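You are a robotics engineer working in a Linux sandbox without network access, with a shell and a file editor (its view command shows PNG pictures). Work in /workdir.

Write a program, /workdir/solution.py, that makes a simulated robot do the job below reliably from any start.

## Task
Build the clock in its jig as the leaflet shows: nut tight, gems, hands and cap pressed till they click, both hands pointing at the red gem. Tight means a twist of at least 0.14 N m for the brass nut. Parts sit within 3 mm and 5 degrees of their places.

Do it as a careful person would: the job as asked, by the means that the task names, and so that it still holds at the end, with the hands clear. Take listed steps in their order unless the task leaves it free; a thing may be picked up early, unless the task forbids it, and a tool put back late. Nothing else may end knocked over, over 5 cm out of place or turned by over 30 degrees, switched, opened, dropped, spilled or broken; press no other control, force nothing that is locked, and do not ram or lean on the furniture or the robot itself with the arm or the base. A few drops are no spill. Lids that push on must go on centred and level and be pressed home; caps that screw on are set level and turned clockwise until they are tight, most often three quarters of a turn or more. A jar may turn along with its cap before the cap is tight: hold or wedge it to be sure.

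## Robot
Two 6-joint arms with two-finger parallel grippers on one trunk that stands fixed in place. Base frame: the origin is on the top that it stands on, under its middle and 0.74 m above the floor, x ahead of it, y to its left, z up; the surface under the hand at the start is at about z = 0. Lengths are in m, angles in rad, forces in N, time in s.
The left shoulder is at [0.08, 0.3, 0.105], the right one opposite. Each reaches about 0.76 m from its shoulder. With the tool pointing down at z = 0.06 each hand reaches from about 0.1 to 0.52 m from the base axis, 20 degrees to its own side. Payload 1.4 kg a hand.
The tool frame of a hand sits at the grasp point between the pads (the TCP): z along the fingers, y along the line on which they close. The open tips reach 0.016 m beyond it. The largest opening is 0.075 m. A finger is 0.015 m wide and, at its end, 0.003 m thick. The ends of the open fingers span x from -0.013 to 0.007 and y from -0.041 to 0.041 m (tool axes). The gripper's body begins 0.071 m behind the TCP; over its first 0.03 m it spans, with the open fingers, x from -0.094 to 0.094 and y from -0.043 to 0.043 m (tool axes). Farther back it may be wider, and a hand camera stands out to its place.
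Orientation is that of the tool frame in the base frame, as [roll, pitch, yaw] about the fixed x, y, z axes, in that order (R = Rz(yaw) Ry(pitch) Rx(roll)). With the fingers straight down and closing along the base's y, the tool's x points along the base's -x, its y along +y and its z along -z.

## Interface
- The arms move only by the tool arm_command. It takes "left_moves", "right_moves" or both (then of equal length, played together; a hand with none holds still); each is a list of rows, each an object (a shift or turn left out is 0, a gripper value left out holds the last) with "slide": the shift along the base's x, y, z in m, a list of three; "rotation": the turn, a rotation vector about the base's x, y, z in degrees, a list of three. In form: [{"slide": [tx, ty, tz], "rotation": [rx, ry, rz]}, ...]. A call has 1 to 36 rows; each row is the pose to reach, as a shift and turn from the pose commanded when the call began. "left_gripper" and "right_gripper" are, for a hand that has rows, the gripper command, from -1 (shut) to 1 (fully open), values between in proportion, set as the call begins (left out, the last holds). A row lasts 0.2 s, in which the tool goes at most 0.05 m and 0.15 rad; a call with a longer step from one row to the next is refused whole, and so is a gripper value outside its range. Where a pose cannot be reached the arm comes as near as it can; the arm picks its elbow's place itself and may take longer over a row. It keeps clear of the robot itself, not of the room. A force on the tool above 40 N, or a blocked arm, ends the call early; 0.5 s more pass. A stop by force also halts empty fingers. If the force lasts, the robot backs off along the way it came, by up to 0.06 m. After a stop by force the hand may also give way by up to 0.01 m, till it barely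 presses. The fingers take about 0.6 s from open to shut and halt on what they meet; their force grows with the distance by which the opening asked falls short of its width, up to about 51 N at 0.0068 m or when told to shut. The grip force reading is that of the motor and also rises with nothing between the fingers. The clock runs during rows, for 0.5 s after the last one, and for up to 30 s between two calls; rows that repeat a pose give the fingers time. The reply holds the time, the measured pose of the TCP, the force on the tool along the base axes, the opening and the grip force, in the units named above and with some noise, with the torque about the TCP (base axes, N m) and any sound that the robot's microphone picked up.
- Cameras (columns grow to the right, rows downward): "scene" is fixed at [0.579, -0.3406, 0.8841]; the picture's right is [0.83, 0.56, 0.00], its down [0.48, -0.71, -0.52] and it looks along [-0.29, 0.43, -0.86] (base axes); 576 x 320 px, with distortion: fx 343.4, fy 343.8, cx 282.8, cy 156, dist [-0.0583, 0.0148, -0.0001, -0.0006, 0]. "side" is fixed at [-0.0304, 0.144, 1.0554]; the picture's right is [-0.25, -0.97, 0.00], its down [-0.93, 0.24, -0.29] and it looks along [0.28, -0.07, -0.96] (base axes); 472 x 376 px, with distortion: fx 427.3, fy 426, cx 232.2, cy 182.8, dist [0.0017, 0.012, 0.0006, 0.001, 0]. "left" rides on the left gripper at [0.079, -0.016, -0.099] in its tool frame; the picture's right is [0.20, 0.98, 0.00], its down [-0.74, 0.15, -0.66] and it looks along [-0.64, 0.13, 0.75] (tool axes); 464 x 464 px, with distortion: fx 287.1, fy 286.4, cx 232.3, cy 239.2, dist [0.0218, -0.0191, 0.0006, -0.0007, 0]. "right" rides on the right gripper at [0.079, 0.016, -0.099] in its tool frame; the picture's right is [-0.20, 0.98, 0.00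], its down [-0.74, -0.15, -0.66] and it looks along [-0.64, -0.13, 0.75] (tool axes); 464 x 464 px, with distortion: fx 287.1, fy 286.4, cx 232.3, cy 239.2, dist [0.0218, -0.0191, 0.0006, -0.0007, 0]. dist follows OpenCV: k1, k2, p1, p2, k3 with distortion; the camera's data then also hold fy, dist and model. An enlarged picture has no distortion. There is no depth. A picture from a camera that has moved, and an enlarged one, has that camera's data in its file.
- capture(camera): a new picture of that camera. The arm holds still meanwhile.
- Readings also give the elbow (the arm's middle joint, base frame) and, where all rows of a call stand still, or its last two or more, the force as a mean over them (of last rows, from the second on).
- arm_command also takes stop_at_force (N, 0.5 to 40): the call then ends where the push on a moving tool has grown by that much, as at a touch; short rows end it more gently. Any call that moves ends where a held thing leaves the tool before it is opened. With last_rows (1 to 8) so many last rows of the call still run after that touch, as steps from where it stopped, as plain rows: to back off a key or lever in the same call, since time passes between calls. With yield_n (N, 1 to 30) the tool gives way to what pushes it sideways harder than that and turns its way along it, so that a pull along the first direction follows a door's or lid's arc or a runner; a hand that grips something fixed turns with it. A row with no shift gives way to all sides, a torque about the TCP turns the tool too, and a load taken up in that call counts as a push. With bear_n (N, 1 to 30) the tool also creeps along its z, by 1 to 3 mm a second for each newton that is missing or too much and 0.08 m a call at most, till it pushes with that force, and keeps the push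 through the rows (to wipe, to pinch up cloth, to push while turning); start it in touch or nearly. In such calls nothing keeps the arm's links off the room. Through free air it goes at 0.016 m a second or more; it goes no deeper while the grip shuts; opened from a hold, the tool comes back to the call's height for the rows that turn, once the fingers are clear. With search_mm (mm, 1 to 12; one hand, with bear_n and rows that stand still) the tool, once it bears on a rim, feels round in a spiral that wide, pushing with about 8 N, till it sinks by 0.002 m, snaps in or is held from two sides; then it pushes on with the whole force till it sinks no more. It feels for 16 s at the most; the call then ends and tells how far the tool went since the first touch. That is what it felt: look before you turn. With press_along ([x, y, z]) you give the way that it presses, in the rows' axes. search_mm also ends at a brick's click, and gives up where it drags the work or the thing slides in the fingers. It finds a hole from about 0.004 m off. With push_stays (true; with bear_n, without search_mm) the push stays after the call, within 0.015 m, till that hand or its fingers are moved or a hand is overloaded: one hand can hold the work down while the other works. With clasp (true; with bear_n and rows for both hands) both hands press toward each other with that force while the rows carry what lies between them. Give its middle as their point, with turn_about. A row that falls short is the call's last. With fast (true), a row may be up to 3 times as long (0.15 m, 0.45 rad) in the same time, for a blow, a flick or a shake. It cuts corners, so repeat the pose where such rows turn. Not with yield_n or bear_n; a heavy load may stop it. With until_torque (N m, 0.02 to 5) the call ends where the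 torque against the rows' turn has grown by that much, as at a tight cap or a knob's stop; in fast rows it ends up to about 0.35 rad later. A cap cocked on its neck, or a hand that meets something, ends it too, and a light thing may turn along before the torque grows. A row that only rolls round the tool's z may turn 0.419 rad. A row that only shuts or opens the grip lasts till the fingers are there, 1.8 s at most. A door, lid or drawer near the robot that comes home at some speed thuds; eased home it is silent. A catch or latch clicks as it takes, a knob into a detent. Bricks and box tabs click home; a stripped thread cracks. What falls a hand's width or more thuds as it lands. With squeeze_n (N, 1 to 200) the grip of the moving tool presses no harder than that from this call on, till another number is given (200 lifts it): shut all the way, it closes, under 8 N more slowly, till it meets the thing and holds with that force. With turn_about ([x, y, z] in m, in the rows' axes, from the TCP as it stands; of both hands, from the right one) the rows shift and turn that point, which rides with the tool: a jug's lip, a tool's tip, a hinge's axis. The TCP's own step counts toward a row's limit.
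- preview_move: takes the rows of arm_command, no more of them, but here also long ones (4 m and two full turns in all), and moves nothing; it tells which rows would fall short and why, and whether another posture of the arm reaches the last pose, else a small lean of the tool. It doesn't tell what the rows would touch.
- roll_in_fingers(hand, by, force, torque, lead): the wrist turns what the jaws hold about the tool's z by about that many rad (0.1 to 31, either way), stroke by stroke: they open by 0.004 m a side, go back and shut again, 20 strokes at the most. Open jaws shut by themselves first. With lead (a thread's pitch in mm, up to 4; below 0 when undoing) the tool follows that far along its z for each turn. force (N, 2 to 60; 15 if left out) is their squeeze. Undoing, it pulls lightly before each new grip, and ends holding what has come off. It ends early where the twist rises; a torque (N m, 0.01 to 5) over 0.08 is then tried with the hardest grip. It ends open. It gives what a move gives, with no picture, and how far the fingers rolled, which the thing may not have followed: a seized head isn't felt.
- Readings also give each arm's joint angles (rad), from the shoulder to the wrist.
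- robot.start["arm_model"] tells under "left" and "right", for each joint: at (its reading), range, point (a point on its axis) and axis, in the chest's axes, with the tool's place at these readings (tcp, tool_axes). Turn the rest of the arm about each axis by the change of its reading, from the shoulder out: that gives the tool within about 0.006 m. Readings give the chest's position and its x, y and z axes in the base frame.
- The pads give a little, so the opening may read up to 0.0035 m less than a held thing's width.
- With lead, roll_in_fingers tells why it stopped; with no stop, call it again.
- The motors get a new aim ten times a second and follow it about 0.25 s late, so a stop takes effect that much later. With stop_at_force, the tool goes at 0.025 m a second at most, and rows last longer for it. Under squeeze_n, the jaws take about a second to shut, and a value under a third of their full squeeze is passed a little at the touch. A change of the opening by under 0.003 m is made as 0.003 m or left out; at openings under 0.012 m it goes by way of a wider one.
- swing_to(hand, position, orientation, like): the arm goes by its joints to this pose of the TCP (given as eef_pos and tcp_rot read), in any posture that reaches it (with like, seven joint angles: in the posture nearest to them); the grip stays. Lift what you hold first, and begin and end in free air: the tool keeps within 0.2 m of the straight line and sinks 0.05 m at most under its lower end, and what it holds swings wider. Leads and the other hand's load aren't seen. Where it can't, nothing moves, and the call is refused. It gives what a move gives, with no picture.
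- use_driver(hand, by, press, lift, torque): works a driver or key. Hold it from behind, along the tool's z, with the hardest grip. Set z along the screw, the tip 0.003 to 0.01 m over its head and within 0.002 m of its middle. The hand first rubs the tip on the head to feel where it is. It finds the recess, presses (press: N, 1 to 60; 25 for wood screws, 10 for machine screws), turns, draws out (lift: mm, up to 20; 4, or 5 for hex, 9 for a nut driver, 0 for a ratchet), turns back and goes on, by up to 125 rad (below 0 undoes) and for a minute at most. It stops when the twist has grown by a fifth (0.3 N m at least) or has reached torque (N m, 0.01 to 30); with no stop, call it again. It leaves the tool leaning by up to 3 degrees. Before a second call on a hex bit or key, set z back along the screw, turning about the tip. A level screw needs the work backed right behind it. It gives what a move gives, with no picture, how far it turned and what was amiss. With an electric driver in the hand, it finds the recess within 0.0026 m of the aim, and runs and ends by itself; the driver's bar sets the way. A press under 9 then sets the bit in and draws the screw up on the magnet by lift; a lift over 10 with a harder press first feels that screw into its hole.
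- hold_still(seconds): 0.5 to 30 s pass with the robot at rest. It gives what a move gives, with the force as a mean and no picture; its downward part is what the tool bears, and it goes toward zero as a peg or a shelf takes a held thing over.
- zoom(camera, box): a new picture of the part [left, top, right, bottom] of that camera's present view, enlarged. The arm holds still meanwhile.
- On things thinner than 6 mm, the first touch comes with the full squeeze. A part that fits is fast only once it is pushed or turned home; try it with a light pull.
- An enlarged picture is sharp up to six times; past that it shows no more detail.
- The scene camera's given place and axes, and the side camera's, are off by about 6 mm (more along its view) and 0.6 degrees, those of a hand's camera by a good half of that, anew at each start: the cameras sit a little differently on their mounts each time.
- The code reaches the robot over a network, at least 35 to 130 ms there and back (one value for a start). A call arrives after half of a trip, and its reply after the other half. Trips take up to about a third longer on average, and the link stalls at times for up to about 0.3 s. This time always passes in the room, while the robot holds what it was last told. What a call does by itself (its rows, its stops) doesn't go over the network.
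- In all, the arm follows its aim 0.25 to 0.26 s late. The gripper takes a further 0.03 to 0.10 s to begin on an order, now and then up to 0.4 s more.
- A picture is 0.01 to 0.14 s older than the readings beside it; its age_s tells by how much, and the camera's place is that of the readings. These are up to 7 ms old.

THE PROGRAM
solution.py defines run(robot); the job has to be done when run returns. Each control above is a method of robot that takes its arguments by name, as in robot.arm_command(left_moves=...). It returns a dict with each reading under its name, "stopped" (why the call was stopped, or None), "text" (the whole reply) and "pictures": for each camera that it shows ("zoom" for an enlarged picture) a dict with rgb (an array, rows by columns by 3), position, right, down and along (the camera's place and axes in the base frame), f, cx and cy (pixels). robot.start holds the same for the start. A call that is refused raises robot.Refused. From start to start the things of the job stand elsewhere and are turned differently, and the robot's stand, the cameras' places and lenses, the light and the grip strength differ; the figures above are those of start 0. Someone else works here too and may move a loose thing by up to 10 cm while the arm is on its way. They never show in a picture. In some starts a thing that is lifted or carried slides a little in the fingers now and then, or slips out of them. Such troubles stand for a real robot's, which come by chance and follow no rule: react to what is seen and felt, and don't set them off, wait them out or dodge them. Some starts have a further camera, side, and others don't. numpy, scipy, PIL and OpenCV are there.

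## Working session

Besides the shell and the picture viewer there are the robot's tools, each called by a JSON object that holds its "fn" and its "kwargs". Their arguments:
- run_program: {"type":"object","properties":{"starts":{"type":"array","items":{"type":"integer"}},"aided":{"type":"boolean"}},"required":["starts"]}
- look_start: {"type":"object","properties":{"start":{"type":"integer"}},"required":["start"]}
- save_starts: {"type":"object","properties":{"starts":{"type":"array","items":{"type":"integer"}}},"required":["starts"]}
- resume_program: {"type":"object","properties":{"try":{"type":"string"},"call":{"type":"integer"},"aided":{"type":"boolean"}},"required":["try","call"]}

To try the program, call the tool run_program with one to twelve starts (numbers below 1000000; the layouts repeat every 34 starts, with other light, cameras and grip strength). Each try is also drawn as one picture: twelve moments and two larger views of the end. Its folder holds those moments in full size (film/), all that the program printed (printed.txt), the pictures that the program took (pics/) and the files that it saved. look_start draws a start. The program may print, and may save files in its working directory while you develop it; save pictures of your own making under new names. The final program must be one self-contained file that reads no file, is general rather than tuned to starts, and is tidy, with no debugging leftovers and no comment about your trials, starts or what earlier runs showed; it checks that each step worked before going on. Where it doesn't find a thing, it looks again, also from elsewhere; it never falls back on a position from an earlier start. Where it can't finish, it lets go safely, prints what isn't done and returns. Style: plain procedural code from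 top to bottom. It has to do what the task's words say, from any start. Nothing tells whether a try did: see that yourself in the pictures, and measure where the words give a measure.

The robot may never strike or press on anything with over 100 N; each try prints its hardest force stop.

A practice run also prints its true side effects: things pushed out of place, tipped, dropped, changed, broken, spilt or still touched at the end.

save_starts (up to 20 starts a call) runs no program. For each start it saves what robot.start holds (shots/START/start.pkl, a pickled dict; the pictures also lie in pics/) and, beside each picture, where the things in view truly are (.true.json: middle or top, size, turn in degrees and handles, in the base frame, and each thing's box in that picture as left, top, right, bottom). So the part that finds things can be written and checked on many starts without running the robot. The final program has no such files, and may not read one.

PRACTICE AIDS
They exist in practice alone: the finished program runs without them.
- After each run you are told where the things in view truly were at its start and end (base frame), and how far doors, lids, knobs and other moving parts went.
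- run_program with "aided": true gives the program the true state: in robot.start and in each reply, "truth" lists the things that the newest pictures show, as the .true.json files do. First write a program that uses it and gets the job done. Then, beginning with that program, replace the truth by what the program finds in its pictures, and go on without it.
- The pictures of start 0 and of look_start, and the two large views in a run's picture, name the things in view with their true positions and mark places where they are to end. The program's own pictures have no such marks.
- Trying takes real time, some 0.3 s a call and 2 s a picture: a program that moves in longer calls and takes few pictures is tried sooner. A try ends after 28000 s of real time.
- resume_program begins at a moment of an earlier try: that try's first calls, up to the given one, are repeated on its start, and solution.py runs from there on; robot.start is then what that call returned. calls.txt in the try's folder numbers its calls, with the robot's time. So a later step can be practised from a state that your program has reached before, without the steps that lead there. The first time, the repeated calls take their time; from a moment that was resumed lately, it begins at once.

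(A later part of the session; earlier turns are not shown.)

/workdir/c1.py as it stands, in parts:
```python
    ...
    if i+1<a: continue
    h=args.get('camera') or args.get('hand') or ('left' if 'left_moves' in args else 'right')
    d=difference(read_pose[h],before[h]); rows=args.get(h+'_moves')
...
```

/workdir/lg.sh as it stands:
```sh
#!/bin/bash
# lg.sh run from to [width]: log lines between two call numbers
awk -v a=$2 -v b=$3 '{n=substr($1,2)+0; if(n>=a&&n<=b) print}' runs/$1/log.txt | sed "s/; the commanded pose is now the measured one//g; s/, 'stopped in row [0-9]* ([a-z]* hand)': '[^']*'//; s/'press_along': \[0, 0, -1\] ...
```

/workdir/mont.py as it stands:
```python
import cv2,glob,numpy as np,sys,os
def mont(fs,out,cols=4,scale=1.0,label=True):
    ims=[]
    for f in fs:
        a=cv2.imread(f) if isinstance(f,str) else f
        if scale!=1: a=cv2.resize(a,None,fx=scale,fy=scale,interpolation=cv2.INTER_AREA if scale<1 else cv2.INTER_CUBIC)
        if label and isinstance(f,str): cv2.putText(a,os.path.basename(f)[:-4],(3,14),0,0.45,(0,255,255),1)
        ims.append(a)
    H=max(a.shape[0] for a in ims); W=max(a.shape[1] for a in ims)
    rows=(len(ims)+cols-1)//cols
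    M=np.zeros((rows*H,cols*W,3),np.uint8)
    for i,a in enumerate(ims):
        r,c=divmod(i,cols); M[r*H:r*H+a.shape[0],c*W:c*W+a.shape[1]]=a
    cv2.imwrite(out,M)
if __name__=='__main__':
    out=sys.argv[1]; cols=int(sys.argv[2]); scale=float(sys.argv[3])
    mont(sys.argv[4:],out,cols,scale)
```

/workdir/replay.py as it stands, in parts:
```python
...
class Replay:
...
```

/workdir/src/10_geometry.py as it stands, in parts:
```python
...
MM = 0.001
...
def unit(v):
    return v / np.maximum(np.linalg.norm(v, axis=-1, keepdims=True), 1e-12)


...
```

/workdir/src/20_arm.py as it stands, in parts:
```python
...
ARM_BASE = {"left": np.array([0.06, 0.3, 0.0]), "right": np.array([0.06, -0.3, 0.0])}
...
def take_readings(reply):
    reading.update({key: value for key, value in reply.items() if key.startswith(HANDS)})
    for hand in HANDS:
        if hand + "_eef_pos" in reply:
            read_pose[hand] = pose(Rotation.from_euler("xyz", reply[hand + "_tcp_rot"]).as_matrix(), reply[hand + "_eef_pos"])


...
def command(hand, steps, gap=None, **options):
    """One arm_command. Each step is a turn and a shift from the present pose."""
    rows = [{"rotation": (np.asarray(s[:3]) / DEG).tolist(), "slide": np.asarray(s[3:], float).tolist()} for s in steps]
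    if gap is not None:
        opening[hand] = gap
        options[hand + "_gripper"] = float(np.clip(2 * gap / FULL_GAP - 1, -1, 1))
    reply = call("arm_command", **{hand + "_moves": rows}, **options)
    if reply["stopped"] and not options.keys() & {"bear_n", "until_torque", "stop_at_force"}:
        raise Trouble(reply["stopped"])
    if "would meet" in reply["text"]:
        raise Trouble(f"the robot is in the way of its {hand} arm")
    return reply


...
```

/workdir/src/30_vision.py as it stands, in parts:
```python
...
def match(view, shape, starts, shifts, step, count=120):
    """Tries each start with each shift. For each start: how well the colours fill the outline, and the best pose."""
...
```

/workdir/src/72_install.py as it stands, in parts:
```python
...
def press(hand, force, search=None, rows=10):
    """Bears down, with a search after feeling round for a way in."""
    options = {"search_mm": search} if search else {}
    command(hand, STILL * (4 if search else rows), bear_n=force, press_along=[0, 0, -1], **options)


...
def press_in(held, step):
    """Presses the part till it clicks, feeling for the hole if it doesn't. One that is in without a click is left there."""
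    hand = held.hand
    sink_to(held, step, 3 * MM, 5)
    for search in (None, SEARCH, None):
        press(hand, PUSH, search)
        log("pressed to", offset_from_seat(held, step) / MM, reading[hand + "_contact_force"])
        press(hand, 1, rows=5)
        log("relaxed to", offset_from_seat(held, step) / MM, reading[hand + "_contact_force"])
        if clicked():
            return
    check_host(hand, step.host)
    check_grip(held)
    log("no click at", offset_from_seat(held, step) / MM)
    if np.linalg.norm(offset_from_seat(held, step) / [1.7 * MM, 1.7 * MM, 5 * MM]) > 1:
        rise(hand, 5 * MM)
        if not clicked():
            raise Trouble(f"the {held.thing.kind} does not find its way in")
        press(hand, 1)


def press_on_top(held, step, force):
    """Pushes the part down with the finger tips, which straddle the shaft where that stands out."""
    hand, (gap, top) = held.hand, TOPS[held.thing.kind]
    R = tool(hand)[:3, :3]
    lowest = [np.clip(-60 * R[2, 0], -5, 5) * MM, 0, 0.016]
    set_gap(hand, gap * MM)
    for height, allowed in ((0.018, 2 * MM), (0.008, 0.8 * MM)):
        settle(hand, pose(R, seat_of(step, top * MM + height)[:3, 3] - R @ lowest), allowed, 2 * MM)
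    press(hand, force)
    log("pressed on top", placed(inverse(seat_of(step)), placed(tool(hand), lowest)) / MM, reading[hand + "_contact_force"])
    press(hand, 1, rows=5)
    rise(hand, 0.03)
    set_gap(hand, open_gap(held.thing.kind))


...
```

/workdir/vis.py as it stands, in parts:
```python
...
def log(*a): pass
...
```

View /workdir/v/a.png

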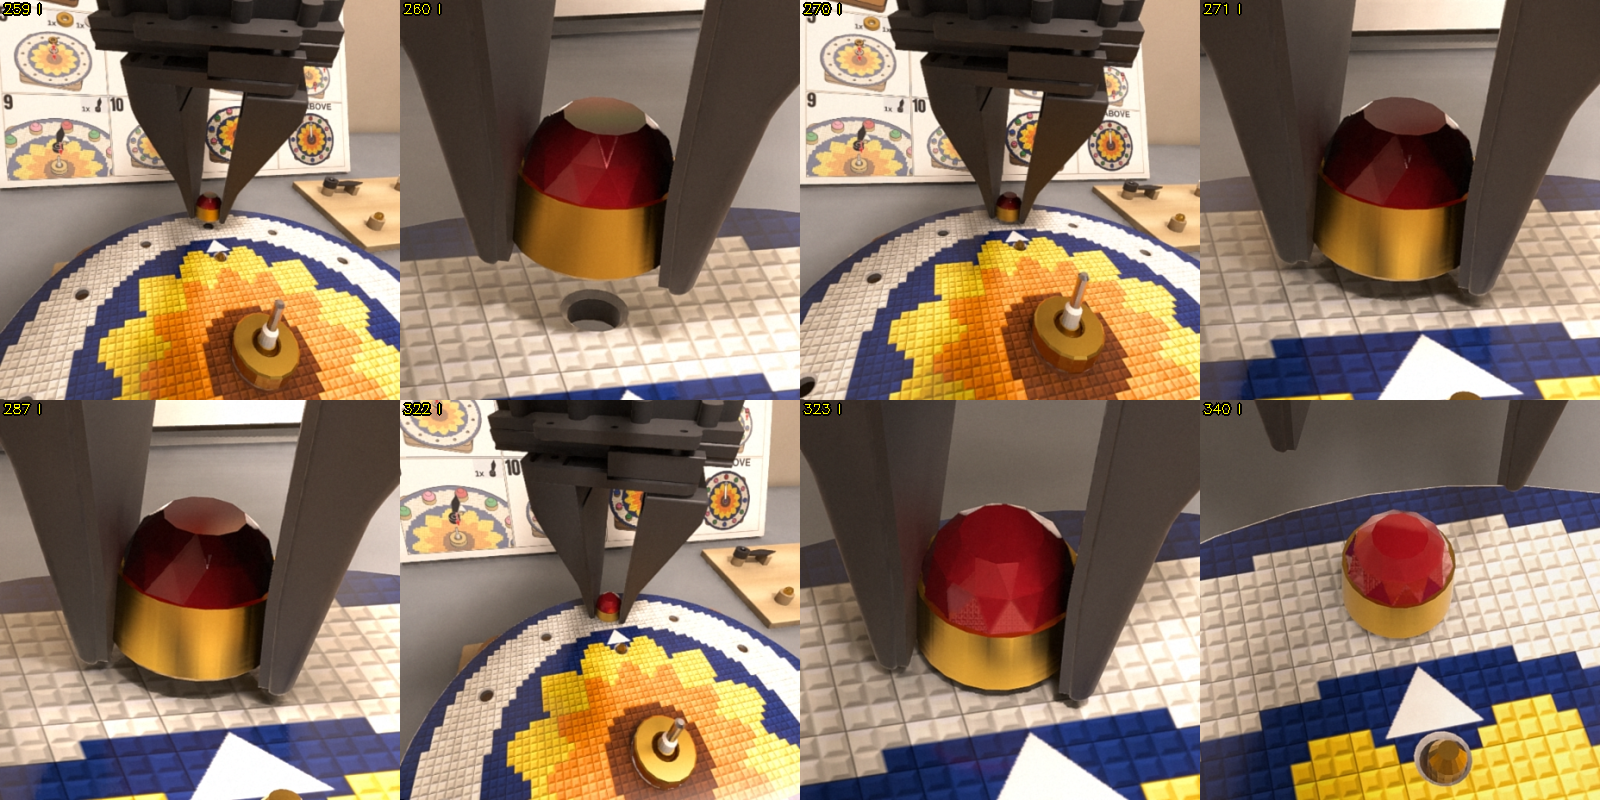

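```bash
cd /workdir && cat > k6.py <<'E'
from vis import *
import re
def nums(s): return [float(x) for x in re.findall(r'-?\d+\.?\d*',s)]
for run in sys.argv[1:]:
    R=Replay(run); L=open(R.dir+'/log.txt').read().split('\n'); out=[]; cur=None; w=None; first=None
    for l in L:
        m=re.match(r'\[(\d+) (\d+)s\] +(.*)',l)
        if not m: continue
        n,t=int(m[1]),m[3]
        if t.startswith('in hand'):
            w=np.array(nums(t[t.rindex('['):])); kind=t[8:t.index(' q ')]
        if t.startswith('sunk to') and ('gem' in kind or 'hand' in kind or kind=='cap') and cur is None:
            r=R.calls[n-1][2]; h='left' if 'left_moves' in R.calls[n-1][1] else 'right'
            Rm=Rotation.from_euler('xyz',r[h+'_tcp_rot']).as_matrix()
            tips=np.array([[x,0,16] for x in(-6,6.5)]); cl=((tips-w)@Rm.T)[:,2].min()+4
            cur=f'{n} {kind[:4]} {h[0]} z{w[2]:.1f} ln{np.degrees(np.arccos(-Rm[2,2])):.0f} cl{cl:+.1f} '
        if cur:
            if t.startswith('sunk to'): cur+='s%.1f '%nums(t)[2]
            if t.startswith('>') and 'search_mm' in t: cur+='S' if 'sank' in t else 'S-'
            if 'snap' in t: cur+='!'
            if t.startswith('relaxed'): cur+='r%.1f '%nums(t)[2]
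            if t.startswith('no click'): cur+='NO%s '%nums(t)[:3]
            if t.startswith('pressed on top'): cur+='TOP '
            if t.startswith('placed') or t.startswith('TROUBLE'): out.append(cur+('' if 'True' in t and 'placed' in t else ' X')); cur=None
    print(run[4:]); print('   '+'\n   '.join(' | '.join(f'{o:<44}' for o in out[i:i+3]) for i in range(0,len(out),3)))
E
python3 k6.py 029_start{0,1,2,3,6,9,14,20}
```

```text
start0
   263 red  l z15.9 ln32 cl+1.1 s0.1 r3.7       | 287 blue r z18.6 ln13 cl+5.0 s1.7 r0.7 S-r-1.0 !r-2.4  | 319 blue l z12.6 ln8 cl+0.2 s3.2 !r2.1      
   343 blue r z15.4 ln17 cl+1.6 s2.5 r2.0 S!r-1.4  | 369 gree l z13.1 ln4 cl+0.8 s1.8 !r0.8       | 395 gree r z15.3 ln2 cl+3.2 s0.4 !r-1.0     
   418 gree l z11.8 ln4 cl-0.5 s2.3 !r1.4       | 442 gree r z15.4 ln26 cl+1.7 s3.9 r2.9 S-r0.9 !r0.2  | 470 pink l z11.5 ln4 cl-0.9 s4.6 r4.9 S-r3.9 r2.8 NO[-1.1, -0.4, 3.1]  X
   503 pink l z14.6 ln4 cl+2.2 s1.5 !r1.1       | 526 pink r z18.4 ln12 cl+5.2 s3.4 r3.2 S-r3.2 r3.3 NO[0.9, 6.4, 2.4]  X | 543 pink r z18.5 ln13 cl+5.2 s-0.5 !r-1.3   
start1
   289 red  l z13.7 ln12 cl+0.6 s0.2 !r-0.2     | 311 blue r z17.0 ln9 cl+4.0 s3.4 r3.0 S-r3.8 r3.0 NO[-14.3, 5.7, 2.9]  X | 326 blue r z17.3 ln10 cl+4.1 s0.3 !r-0.5    
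   348 blue l z15.3 ln9 cl+2.4 s1.7 !r0.9      
start2
   262 red  l z13.2 ln1 cl+1.2 s2.0 !r1.1       | 286 blue l z11.3 ln2 cl-0.7 s2.4 r3.5 S-r3.5 r3.1 NO[-0.5, 0.9, 3.0] !TOP  | 322 blue l z14.0 ln1 cl+2.0 s1.6 !r0.8      
   348 blue l z12.0 ln9 cl-0.6 s2.7 !r2.9       | 368 gree l z12.7 ln2 cl+0.6 s2.0 !r1.2       | 391 gree l z14.5 ln1 cl+2.5 s2.2 !r1.3      
   411 gree l z12.8 ln1 cl+0.7 s1.7 !r1.0      
start3
   263 red  l z14.0 ln4 cl+2.0 s2.2 !r0.9       | 287 blue l z12.9 ln2 cl+0.7 s1.8 !r1.4       | 311 blue l z14.7 ln22 cl+1.0 s1.7 !r3.4     
   335 blue l z17.7 ln18 cl+4.1 s1.9 !r1.2      | 355 gree l z15.3 ln2 cl+3.1 s1.6 !r1.5       | 380 gree l z12.9 ln3 cl+0.6 s0.5 !r0.3      
   404 gree l z13.2 ln4 cl+1.0 s1.1 !r0.6       | 430 gree l z13.6 ln2 cl+1.5 s2.2 !r1.5       | 453 pink l z13.9 ln4 cl+1.7 s2.0 !r2.2      
   473 pink l z13.4 ln3 cl+1.1 s1.1 !r1.5       | 492 pink l z15.2 ln4 cl+3.0 s2.0 !r1.4       | 532 pink l z14.9 ln3 cl+2.6 s1.0 !r-0.0     
   626 hour l z18.8 ln20 cl+4.5 s18.9 s19.0 Ss-0.4 !r-1.4  X | 676 minu l z13.9 ln4 cl+1.5 s0.1 !r0.4      
start6
   266 red  l z13.0 ln1 cl+0.9 s1.4 !r0.7       | 287 blue l z13.2 ln2 cl+1.0 s1.8 !r0.9       | 309 blue l z13.9 ln1 cl+1.9 s1.1 !r0.2      
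   333 blue l z12.6 ln7 cl+0.1 s2.6 !r2.0       | 355 gree l z12.6 ln0 cl+0.6 s1.6 !r0.8       | 381 gree l z13.2 ln2 cl+1.0 s1.5 !r0.8      
   404 gree l z14.7 ln1 cl+2.6 s1.4 !r0.9       | 442 gree l z13.2 ln2 cl+1.1 s0.4 !r-0.3      | 463 pink l z13.4 ln2 cl+1.2 s1.5 !r0.6      
   483 pink l z12.4 ln0 cl+0.4 s1.9 !r1.2       | 505 pink l z12.4 ln1 cl+0.3 s4.2 r4.5 Sr2.6 r2.3 NO[-0.8, 0.5, 2.5] !TOP  | 544 pink l z17.3 ln27 cl+3.0 s-0.2 r2.7     
   574 hour l z11.5 ln2 cl-0.7 s19.2 s19.0 Ss1.4 r2.7 S-r2.7 r2.7 NO[-9.0, 6.0, 2.9]  X | 595 hour l z11.3 ln1 cl-0.8 s5.0 r2.7 S-r2.6 r2.5 NO[0.0, -0.4, 3.0]  X
start9
   272 red  l z12.2 ln8 cl-0.3 s3.2 !r1.9       | 301 blue r z16.7 ln12 cl+3.4 s2.7 r2.3 S-r2.4 r2.5 NO[-0.9, 8.7, 2.2]  X | 322 blue r z16.8 ln12 cl+3.5 s1.6 r2.1 S-r1.7 r1.9 NO[-0.8, 5.1, 2.2]  X
   354 blue r z15.6 ln12 cl+2.4 s2.2 r2.4 S-r1.9 r1.9 NO[-13.9, 3.8, 2.6]  X | 371 blue r z15.5 ln11 cl+2.4 s2.2 r2.5 S-r2.4 r2.1 NO[-14.4, 2.7, 2.1]  X | 403 blue l z12.6 ln6 cl-0.3 s5.8 r7.8 S!r2.5 
   428 blue r z15.8 ln13 cl+2.4 s0.4 !r-1.3     | 451 blue l z13.3 ln24 cl+0.7 s4.3 !r3.2      | 481 gree r z15.6 ln6 cl+3.2 s-1.1 !r-1.8    
   502 gree l z14.5 ln5 cl+2.3 s5.5 r5.9 S-r5.5 !r2.0  | 528 gree l z11.9 ln9 cl-0.6 s3.5 !r4.5      
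start14
   272 red  l z15.6 ln16 cl+1.3 s1.9 !r1.0      | 291 blue l z13.2 ln3 cl+1.0 s1.0 !r0.0       | 315 blue r z14.8 ln5 cl+2.6 s1.9 r2.9 S-r0.5 !r-0.3 
start20
   263 red  l z12.2 ln19 cl-1.6 s3.2 r4.3 S-r3.7 r4.5 NO[-0.8, 1.2, 4.1]  X | 279 red  l z12.2 ln19 cl-1.6 s3.0 r4.4 S-r3.7 r3.8 NO[-0.8, 1.2, 3.8]  X | 315 red  l z12.1 ln5 cl-0.4 s5.1 r5.2 S-r3.5 r3.0 NO[-0.3, 1.3, 3.1]  X
   332 red  l z12.1 ln5 cl-0.4 s2.7 r2.3 S!r2.5  | 355 blue l z12.3 ln2 cl+0.2 s2.9 r3.3 S!r1.8  | 377 blue l z13.5 ln0 cl+1.4 s2.1 !r1.2      
   401 blue r z16.0 ln14 cl+2.9 s2.9 r3.0 S-r2.4 r2.5 NO[-6.8, 10.0, 3.1]  X | 421 blue r z15.5 ln17 cl+2.2 s2.7 r2.7 S-r2.4 r2.8 NO[-0.8, 5.9, 3.7]  X | 455 blue r z16.9 ln13 cl+3.3 s3.0 r3.1 S-r3.4 r3.0 NO[-8.6, 6.9, 3.1]  X
   475 blue r z16.9 ln14 cl+3.1 s0.4 !r-0.7     | 496 gree l z12.5 ln1 cl+0.4 s1.5 r1.7        | 516 gree l z12.8 ln0 cl+0.8 s2.3 !r1.3      
   536 gree l z13.1 ln2 cl+1.0 s1.7 !r1.3       | 563 gree l z13.8 ln28 cl+1.2 s1.7 !r2.7      | 584 pink l z13.2 ln1 cl+1.1 s0.8 r1.1       
   608 pink l z12.3 ln0 cl+0.3 s4.7 r5.2 S-r5.5 r5.4 NO[5.6, 1.2, 5.8]  X | 624 pink l z11.9 ln2 cl-0.3 s1.8 !r1.9       | 645 pink l z13.9 ln8 cl+1.2 s2.5 !r1.8      
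   667 pink l z12.2 ln7 cl-0.4 s2.7 !r2.1      
```

```bash
cd /workdir && grep -h -o "'heard': '[^']*'" runs/029_start*/log.txt | sort | uniq -c; ./lg.sh 029_start0 262 269 150; ./lg.sh 029_start20 496 502 150;  ./lg.sh 029_start9 278 333 150 | sed "s/arm_command //; s/'stopped': 'stopped in row 4 //"
```

```text
      1 'heard': 'pop'
     68 'heard': 'snap'
[262 970s] settled [-0.4,-0.4,7.3]
[263 977s]   > arm_command {'bear_n': 5,} {'heard': 'snap'}
[263 977s] sunk to [-0.6,0.2,0.1] [-3.1,1.4,12.9]
[264 985s] pressed to [-1.1,0.3,-5.8] [-11.2,5.3,26.4]
[265 989s] relaxed to [-0.5,0.3,3.7] [-2.0,0.3,-1.4]
[268 993s] host dial q 0.65 r[-0.0,-0.2,0.5] s[0.9,-0.7,1.0]
[269 993s] lies red gem (-2.6 -0.0 2.4 y4.3 t2.5) 0.65 0.78
[269 993s] placed True
[269 993s] CHECKPOINT red gem
[269 994s] plan blue gem (320.6 -83.2 12.0 y0.9 t0.1) right (319.9 -83.8 30.6 y-140.7 t170.0) lean 10.0 direct True 0.26
[496 2306s]   > arm_command {'bear_n': 5,} {'heard': 'snap'}
[496 2306s] sunk to [-0.7,-0.3,1.5] [-0.5,0.9,4.4]
[497 2316s] pressed to [-3.2,0.1,-2.0] [1.9,-2.0,28.1]
[498 2322s] relaxed to [-0.9,0.1,1.7] [-1.9,1.2,-1.3]
[501 2326s] host dial q 0.59 r[-0.1,0.1,0.0] s[-0.1,0.5,0.1]
[502 2326s] lies green gem (-0.3 -0.0 0.7 y-9.2 t0.4) 0.6 0.76
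[502 2326s] placed True
[502 2326s] CHECKPOINT green gem
[502 2327s] plan green gem (206.9 87.0 4.1 y130.4 t30.9) left (201.2 93.7 19.4 y130.4 t149.1) lean 0.0 direct True 0.18
[278 1053s] lies red gem (0.1 -0.7 2.1 y-4.6 t0.6) 0.7 0.79
[278 1053s] placed True
[278 1053s] CHECKPOINT red gem
[278 1054s] plan blue gem (285.7 -243.5 4.0 y-3.3 t0.1) right (284.9 -243.8 22.6 y-158.6 t170.1) lean 10.0 direct True 0.25
[283 1070s] inspect right blue gem (286.5 -242.2 4.1 y15.2 t0.3) q 0.66 s 0.77 moved [0.8,1.3,0.1] sunk -0.11
[288 1076s] gap 14.4 r[0.1,0.2,-0.2] s[-0.1,-1.0,0.4]
[290 1078s] in hand blue gem q 0.59 s 0.43 r[-0.4,-0.2,0.1] s[-1.0,0.2,1.3] [0.8,0.2,15.8]
[292 1085s] host dial q 0.52 r[-0.4,0.1,-0.4] s[-1.9,-1.3,1.6]
[293 1086s] in hand blue gem q 0.57 s 0.44 r[-0.3,-0.2,0.1] s[-0.6,-0.0,0.8] [0.3,0.2,16.6]
[293 1086s] off [5.2,1.7,13.2] 1.34
[294 1087s] settled [-0.1,-1.2,12.6]
[295 1088s] host dial q 0.52 r[-0.1,0.0,0.0] s[-0.2,-0.3,-0.3]
[296 1088s] in hand blue gem q 0.57 s 0.44 r[0.0,0.2,0.2] s[-0.1,-0.0,0.1] [0.2,0.1,16.7]
[296 1088s] off [0.3,-0.6,12.7] 0.35
[300 1095s] settled [0.1,0.4,6.4]
[301 1102s] sunk to [-2.0,-0.1,2.7] [0.2,1.5,2.4]
[302 1110s] pressed to [-4.0,-0.1,-3.5] [-1.7,-0.6,27.4]
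[303 1115s] relaxed to [-1.0,-0.1,2.3] [-2.7,-3.1,1.1]
[304 1170s]   > {'bear_n': 28,,'search_mm': 6} {'the right tool went since the first touch': [-0.0031,0.001,0.0001]}
[304 1170s] pressed to [-2.5,4.5,1.1] [-0.6,-4.1,9.6]
[305 1176s] relaxed to [-1.7,5.8,2.4] [-0.6,-4.8,1.9]
[306 1185s] pressed to [-3.9,5.8,-3.6] [-0.7,-3.1,27.0]
[307 1191s] relaxed to [-0.4,10.5,2.5] [-1.6,-3.3,-0.7]
[308 1192s] host dial q 0.54 r[0.2,0.0,0.4] s[-2.2,2.3,0.4]
[309 1193s] in hand blue gem q 0.52 s 0.45 r[0.3,1.6,-0.1] s[0.1,-0.1,0.3] [0.2,0.1,17.1]
[309 1193s] no click at [-0.9,8.7,2.2]
[310 1195s] TROUBLE in set_in the blue gem does not find its way in True
[310 1195s] TROUBLE blue gem the blue gem does not find its way in
[313 1200s] host dial q 0.52 r[-0.1,-0.0,-0.3] s[2.2,-1.7,-0.0]
[314 1201s] in hand blue gem q 0.58 s 0.39 r[-0.1,-1.2,0.0] s[-0.2,0.0,-0.1] [0.0,0.1,16.9]
[314 1201s] off [-2.0,3.9,13.9] 0.7
[316 1204s] settled [1.2,0.9,12.2]
[317 1205s] host dial q 0.54 r[-0.1,0.1,0.1] s[0.1,-0.3,0.1]
[318 1205s] in hand blue gem q 0.57 s 0.38 r[-0.1,-0.3,0.2] s[0.0,0.0,-0.2] [0.1,0.1,16.8]
[318 1205s] off [1.4,2.4,12.2] 0.67
[321 1210s] settled [0.2,-0.6,6.3]
[322 1217s] sunk to [-1.5,-1.7,1.6] [1.0,2.5,9.6]
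[323 1226s] pressed to [-3.6,-1.3,-3.8] [-1.4,-1.6,27.9]
[324 1232s] relaxed to [-0.1,-1.6,2.1] [-3.0,-3.1,-0.9]
[325 1290s]   > {'bear_n': 28,,'search_mm': 6} {'the right tool went since the first touch': [-0.0024,0.0007,0.0001]}
[325 1290s] pressed to [-1.5,3.1,0.6] [-1.0,-5.4,8.8]
[326 1297s] relaxed to [-1.3,3.2,1.7] [0.6,-4.1,3.6]
[327 1307s] pressed to [-3.6,3.2,-4.2] [0.0,-1.8,28.3]
[328 1312s] relaxed to [-0.7,7.4,1.9] [-1.7,-4.4,1.2]
[329 1313s] host dial q 0.53 r[0.2,0.0,0.3] s[-2.5,2.2,-0.2]
[330 1314s] in hand blue gem q 0.57 s 0.45 r[0.3,1.6,-0.1] s[0.2,-0.0,0.1] [0.2,0.1,16.9]
[330 1314s] no click at [-0.8,5.1,2.2]
[331 1316s] TROUBLE in set_in the blue gem does not find its way in True
[331 1316s] TROUBLE blue gem the blue gem does not find its way in
[332 1318s] lay (179.2 27.4 24.7 y-110.0 t170.0) (179.9 29.9 4.0 y61.4 t1.4)
```

```bash
cd /workdir && cat > k7.py <<'E'
from vis import *
import re
def nums(s): return [float(x) for x in re.findall(r'-?\d+\.?\d*',s)]
rows=[]; lies=[]
for run in sys.argv[1:]:
    R=Replay(run); L=open(R.dir+'/log.txt').read().split('\n'); cur=None; snap=False
    for l in L:
        m=re.match(r'\[(\d+) (\d+)s\] +(.*)',l)
        if not m: continue
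        n,t=int(m[1]),m[3]
        if t.startswith('in hand'): w=np.array(nums(t[t.rindex('['):])); kind=t[8:t.index(' q ')]
        if t.startswith('settled'): st=np.array(nums(t)); snap=False; cur=None; sn=n
        if 'snap' in t: snap=True
        if t.startswith('sunk to') and 'gem' in kind and cur is None:
            h='left' if 'left_moves' in R.calls[n-1][1] else 'right'; r=R.calls[n-1][2]
            Rm=Rotation.from_euler('xyz',r[h+'_tcp_rot']).as_matrix(); cl=((np.array([[x,0,16] for x in(-6,6.5)])-w)@Rm.T)[:,2].min()+4
            p=np.array(r[h+'_eef_pos']); d=p-ARM_BASE[h]; rad=unit(d[:2]); 
            dp=(p-np.array(R.calls[sn-1][2].get(h+'_eef_pos',p)))[:2]/MM
            cur=dict(run=run[9:],n=n,h=h[0],off=np.array(nums(t)[:3]),st=st,cl=cl,reach=np.hypot(*d[:2]),drift=(dp@rad,dp@[-rad[1],rad[0]]))
        if cur and t.startswith('relaxed') and 'hit' not in cur: cur['hit']=snap; rows.append(cur)
        if t.startswith('lies') and 'gem' in t and snap:
            v=np.array(nums(t)[:3]); r=R.calls[n-1][2]['pictures']['zoom']; lies.append((R.calls[n-1][1]['camera'][0],v,nums(t)[-2],r['along']))
for h in 'lr':
  for hit in (True,False):
    rs=[r for r in rows if r['h']==h and r['hit']==hit]
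    print(h,hit,len(rs),'| off@touch',np.sort([np.hypot(*r['off'][:2]) for r in rs]).round(1).tolist())
    print('     drift radial,tang mean',np.mean([r['drift'] for r in rs],0),'sd',np.std([r['drift'] for r in rs],0),'reach',np.mean([r['reach'] for r in rs]).round(2))
    if not hit: print('     ',[(r['run'],r['n'],round(np.hypot(*r['st'][:2]),1).item(),round(np.hypot(*r['off'][:2]),1).item(),round(r['cl'],1).item(),round(r['reach'],2).item()) for r in rs])
for h in 'lr':
    a=np.array([[np.hypot(*v[:2]),v[2]] for hh,v,q,al in lies if hh==h]); print(h,len(a),'lies lateral,z mean',a.mean(0),'sd',a.std(0))
E
python3 k7.py 029_start{0,1,2,3,6,9,14,20}
```

```text
l True 50 | off@touch [0.1, 0.2, 0.2, 0.2, 0.3, 0.3, 0.4, 0.4, 0.4, 0.4, 0.4, 0.5, 0.5, 0.5, 0.6, 0.6, 0.6, 0.6, 0.6, 0.6, 0.6, 0.7, 0.7, 0.7, 0.8, 0.8, 0.8, 0.9, 0.9, 0.9, 0.9, 0.9, 1.0, 1.0, 1.0, 1.0, 1.0, 1.0, 1.0, 1.1, 1.1, 1.1, 1.2, 1.3, 1.6, 1.7, 1.7, 1.7, 1.7, 1.9]
     drift radial,tang mean [-0.66  0.  ] sd [0.64 0.51] reach 0.3
l False 11 | off@touch [0.3, 0.3, 0.3, 0.4, 0.6, 0.6, 0.6, 0.6, 0.8, 0.9, 1.5]
     drift radial,tang mean [-0.28 -0.07] sd [0.69 0.25] reach 0.32
      [('0', 470, 0.5, 0.4, -0.9, 0.3), ('2', 286, 0.4, 0.3, -0.7, 0.32), ('6', 505, 0.1, 0.6, 0.3, 0.26), ('9', 403, 0.6, 0.3, -0.3, 0.26), ('9', 502, 0.8, 0.9, 2.3, 0.25), ('20', 263, 0.2, 0.6, -1.6, 0.39), ('20', 279, 0.6, 0.3, -1.6, 0.39), ('20', 315, 0.8, 1.5, -0.4, 0.39), ('20', 332, 0.2, 0.8, -0.4, 0.39), ('20', 355, 0.3, 0.6, 0.2, 0.29), ('20', 608, 0.9, 0.6, 0.3, 0.3)]
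r True 6 | off@touch [0.8, 1.0, 1.0, 1.1, 1.3, 2.0]
     drift radial,tang mean [-0.28 -0.05] sd [0.92 0.79] reach 0.45
r False 13 | off@touch [1.0, 1.2, 1.6, 1.6, 1.9, 2.0, 2.3, 2.3, 2.4, 2.9, 3.0, 3.1, 4.1]
     drift radial,tang mean [-2.18  0.02] sd [0.92 0.38] reach 0.46
      [('0', 287, 1.1, 1.2, 5.0, 0.45), ('0', 343, 0.7, 1.0, 1.6, 0.48), ('0', 442, 1.4, 1.6, 1.7, 0.52), ('0', 526, 0.7, 3.1, 5.2, 0.45), ('1', 311, 0.3, 1.9, 4.0, 0.44), ('9', 301, 0.4, 2.0, 3.4, 0.45), ('9', 322, 0.6, 2.3, 3.5, 0.45), ('9', 354, 0.2, 2.4, 2.4, 0.45), ('9', 371, 0.4, 4.1, 2.4, 0.45), ('14', 315, 1.1, 2.3, 2.6, 0.46), ('20', 401, 1.1, 3.0, 2.9, 0.45), ('20', 421, 0.7, 1.6, 2.2, 0.45), ('20', 455, 0.9, 2.9, 3.3, 0.44)]
l 56 lies lateral,z mean [0.9  1.75] sd [0.57 0.79]
r 10 lies lateral,z mean [1.08 1.59] sd [0.52 0.45]
```

```bash
cd /workdir && ls && wc -l src/* && cat mk.sh && cat src/10_geometry* src/15_shapes* src/16_parts*
```

```text
__pycache__
a1.py
a2.py
a3.py
a4.py
a5.py
a6.py
a7.py
a8.py
blob.py
c1.py
c2.py
cam0.py
d1.py
d2.py
dev.py
exp.py
f1.py
f2.py
f3.py
f4.py
f5.py
f6.py
f7.py
h1.py
h2.py
j1.py
j2.py
k1.py
k2.py
k3.py
k4.py
k5.py
k6.py
k7.py
lg.sh
lib0.py
lint.py
log.txt
m1.py
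m2.py
mk.sh
mont.py
none.py
pics
replay.py
res.py
runs
s1.py
s2.py
shapefit.py
shots
solution.py
src
src_old
start0
t1.py
t2.py
t3.py
t4.py
t5.py
t6.py
t7.py
tab.py
tab2.py
v
vis.py
   90 src/10_geometry.py
   40 src/15_shapes.py
   45 src/16_parts.py
  138 src/20_arm.py
  294 src/30_vision.py
   66 src/35_table.py
  117 src/37_moving.py
  110 src/40_survey.py
  159 src/45_small.py
   79 src/50_search.py
  132 src/60_plan.py
  198 src/70_handle.py
  206 src/72_install.py
  176 src/75_dial.py
   55 src/80_nut.py
   69 src/90_job.py
 1974 total
#!/bin/bash
# mk.sh [experiment]: concatenates the sources into solution.py
cd /workdir
if [ -n "$1" ]; then cat src/*.py dev.py "$@" > solution.py; else cat src/*.py > solution.py; fi
python3 -m py_compile solution.py
"""Builds the sunflower clock of the leaflet with two arms and the cameras on their hands."""
from types import SimpleNamespace as Record

import cv2
import numpy as np
from scipy.optimize import least_squares
from scipy.spatial import ConvexHull
from scipy.spatial.transform import Rotation

MM = 0.001
DEG = np.pi / 180
UP = np.array([0.0, 0.0, 1.0])
HANDS = ("left", "right")


class Trouble(Exception):
    """A step did not work."""


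# ---------------------------------------------------------------- poses (4 x 4 matrices)

def unit(v):
    return v / np.maximum(np.linalg.norm(v, axis=-1, keepdims=True), 1e-12)


def wrap(angle):
    return (angle + np.pi) % (2 * np.pi) - np.pi


def pose(rotation=None, position=(0, 0, 0)):
    T = np.eye(4)
    if rotation is not None:
        T[:3, :3] = rotation
    T[:3, 3] = position
    return T


def turn(vector):
    return cv2.Rodrigues(np.asarray(vector, float))[0]


def turn_of(rotation):
    return Rotation.from_matrix(rotation).as_rotvec()


def turn_onto(a, b):
    """The smallest rotation that takes direction a to direction b."""
    axis = np.cross(a, b)
    return turn(unit(axis) * np.arctan2(np.linalg.norm(axis), np.dot(a, b)))


def level(position, yaw=0.0):
    return pose(turn(UP * yaw), position)


def yaw_of(T):
    return np.arctan2(T[1, 0], T[0, 0])


def tilt_of(T):
    return np.arccos(np.clip(T[2, 2], -1, 1))


def inverse(T):
    return pose(T[:3, :3].T, -T[:3, :3].T @ T[:3, 3])


def placed(T, points):
    return np.asarray(points, float) @ T[:3, :3].T + T[:3, 3]


def shifted(T, shift):
    return pose(T[:3, :3], T[:3, 3] + shift)


def nudged(T, x):
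    """T turned about its own origin by x[:3] and shifted by x[3:], in the outer axes."""
    return pose(turn(x[:3]) @ T[:3, :3], T[:3, 3] + x[3:6])


def difference(A, B):
    """The turn and shift that take B to A."""
    return np.r_[turn_of(A[:3, :3] @ B[:3, :3].T), A[:3, 3] - B[:3, 3]]


def circle(radius, z=0.0, count=24):
    a = np.arange(count) * 2 * np.pi / count
    return np.c_[radius * np.cos(a), radius * np.sin(a), np.full(count, z)]




# ---------------------------------------------------------------- shapes: lists of convex solids and flat marks, in mm

def solid(colour, points):
    points = np.asarray(points, float) * MM
    planes = ConvexHull(points).equations
    return Record(colour=colour, points=points, planes=planes[np.unique(planes.round(5), axis=0, return_index=True)[1]])


def mark(colour, outline, z):
    """A flat patch that faces up. Its outline runs anticlockwise."""
    return Record(colour=colour, points=np.c_[np.asarray(outline)[:, :2], np.full(len(outline), z)] * MM, planes=None)


def lathe(colour, *rings, at=(0, 0)):
    return solid(colour, np.concatenate([circle(radius, z, 32) + [*at, 0] for radius, z in rings]))


def spot(colour, radius, z, at=(0, 0)):
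    return mark(colour, circle(radius) + [*at, 0], z)


def oblong(x0, x1, y0, y1, corner=0.0):
    middles = ((x1 - corner, y1 - corner), (x0 + corner, y1 - corner), (x0 + corner, y0 + corner), (x1 - corner, y0 + corner))
    return np.array([(x + corner * np.cos(a), y + corner * np.sin(a)) for i, (x, y) in enumerate(middles)
                     for a in (i + np.linspace(0, 1, 5 if corner else 1)) * np.pi / 2])


def prism(colour, outline, bottom, top):
    return solid(colour, [(x, y, z) for z in (bottom, top) for x, y in outline])


def mosaic(colour, inside, z, cell=2.8):
    """The patch of the dial's tiles whose middles pass the test inside(radius, angle)."""
    x, y = np.meshgrid(*2 * [(np.arange(68) - 33.5) * cell])
    tiles = np.kron(inside(np.hypot(x, y), np.arctan2(y, x)), np.ones((6, 6))).astype(np.uint8)
    outline = max(cv2.findContours(tiles, cv2.RETR_EXTERNAL, cv2.CHAIN_APPROX_SIMPLE)[0], key=len)[::-1, 0]
    return mark(colour, (np.round((outline + 0.5) / 6) - 34) * cell, z)


def gripper_shape(gap):
    """The two finger tips, the two finger roots and the body, in the tool frame."""
    def section(z, x0, x1, y0, y1):
        return [(x, gap / 2 / MM + y, z) for x in (x0, x1) for y in (y0, y1)]
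    knee = section(-11.3, -28, 7, 0.65, 7.7)
    parts = (section(16, -6, 6.5, 0, 3) + knee, knee + section(-58, 7.5, 7.6, 3.9, 27) + section(-35, -53.6, -53, 3.4, 13) + section(-58, -53.6, -53, 3.4, 13))
    return [solid("black", np.array(part) * [1, side, 1]) for part in parts for side in (1, -1)] + [prism(None, oblong(-94, 8, -72, 72), -100, -56)]


def gem_shape(colour):
    return [lathe("brass", (1.3, -4), (2.5, -2), (2.4, 0)), lathe("brass", (7.4, 0), (8, 0.6), (8, 8)),
            lathe(colour, (7.5, 8), (6.5, 10.7), (4, 13.2))]


def hand_shape(colour, bore, *half_blade):
    return [lathe(colour, (7, 0), (7, 8)), prism(colour, [*half_blade, *[(x, -y) for x, y in half_blade]], 1.5, 3.2), spot(None, bore, 8)]


BASE_TOP, TRAY_TOP, BOARD_TOP, PEDESTAL_TOP = np.array([40, 12, 8, 30]) * MM
GEM_RING, PEG_RADIUS, DIAL_RADIUS = np.array([76, 50, 95]) * MM
HALF_POCKET = [(24.5, 27.5), (8, 27.5), (8, 47.7), (-20, 47.7), (-20, 27.5), (-36.6, 27.5)]

SHAPES = {
    "base": [prism("pine", oblong(-94, 94, -94, 94), 4, 14), prism("oak", oblong(-75, 75, -75, 75, 12), 14, 39.3),
             mark(None, oblong(-75, 75, -75, 75, 12), 40), mark(None, HALF_POCKET + [(x, -y) for x, y in HALF_POCKET[::-1]], 39.5),
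             lathe("brass", (2.2, 40), (2.2, 43), (1.2, 44.5), at=(50, 0)),
             *[prism(None, oblong(76, 91.6, -38, 38) @ turn(UP * k * np.pi / 2)[:2, :2], 14, 25) for k in range(4)]],
    "tray": [prism("pine", oblong(-60, 60, -80, 80, 4), 0, 12), *[spot(None, 2.8, 12, (x, y)) for x in (-40, 0, 40) for y in (-60, -20, 20, 60)]],
    "board": [prism("pine", oblong(-56, 56, -111, 111), 0, 8)],
    "movement": [prism(None, oblong(-36, 24, -27, 27, 2.6), 0, 16), mark("label", oblong(-32.2, -20, -23.1, 23.1), 16.1),
                 lathe("brass", (4, 16), (4, 33), (3, 34)), lathe("steel", (2.5, 34), (2.5, 41.3), (1.8, 42)), lathe("steel", (1.25, 42), (1.25, 54.5))],
    "dial": [lathe(None, (95, 0), (95, 3.8)), mosaic("white", lambda r, a: r < 87.3, 4), mosaic("navy", lambda r, a: r < 64.4, 4),
             mosaic("yellow", lambda r, a: r < 47 + 10.5 * np.abs(np.sin(6 * a)) ** 1.5, 4),
             mosaic("orange", lambda r, a: r < 29.75 + 11.25 * np.abs(np.cos(6 * a)) ** 0.7, 4), mosaic("brown", lambda r, a: r < 19.4, 4)],
    "rubber washer": [lathe("rubber", (12, 0), (12, 4)), spot(None, 4.6, 4)],
    "steel washer": [lathe(None, (11, 0), (11, 1.8)), spot("steel", 11, 2), spot(None, 4.85, 2)],
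    "nut": [lathe("brass", (10.3, 0), (10.9, 0.6), (10.9, 7.4), (10.3, 8)), spot(None, 4.85, 8)],
    "hour hand": hand_shape("black", 3, (6, 3), (27.7, 6.2), (42, 0.8)),
    "minute hand": hand_shape("pale", 1.6, (6, 2.6), (40, 4), (62, 0.5)),
    "cap": [lathe("brass", (6.5, 0), (6.5, 8)), lathe("purple", (5.85, 8), (4.95, 10.2), (3.15, 12))],
    **{colour + " gem": gem_shape(colour) for colour in ("red", "blue", "green", "pink")},
    "gem": gem_shape(None),
    "pedestal": [lathe(None, (46, 0), (46, 30))],
}
```

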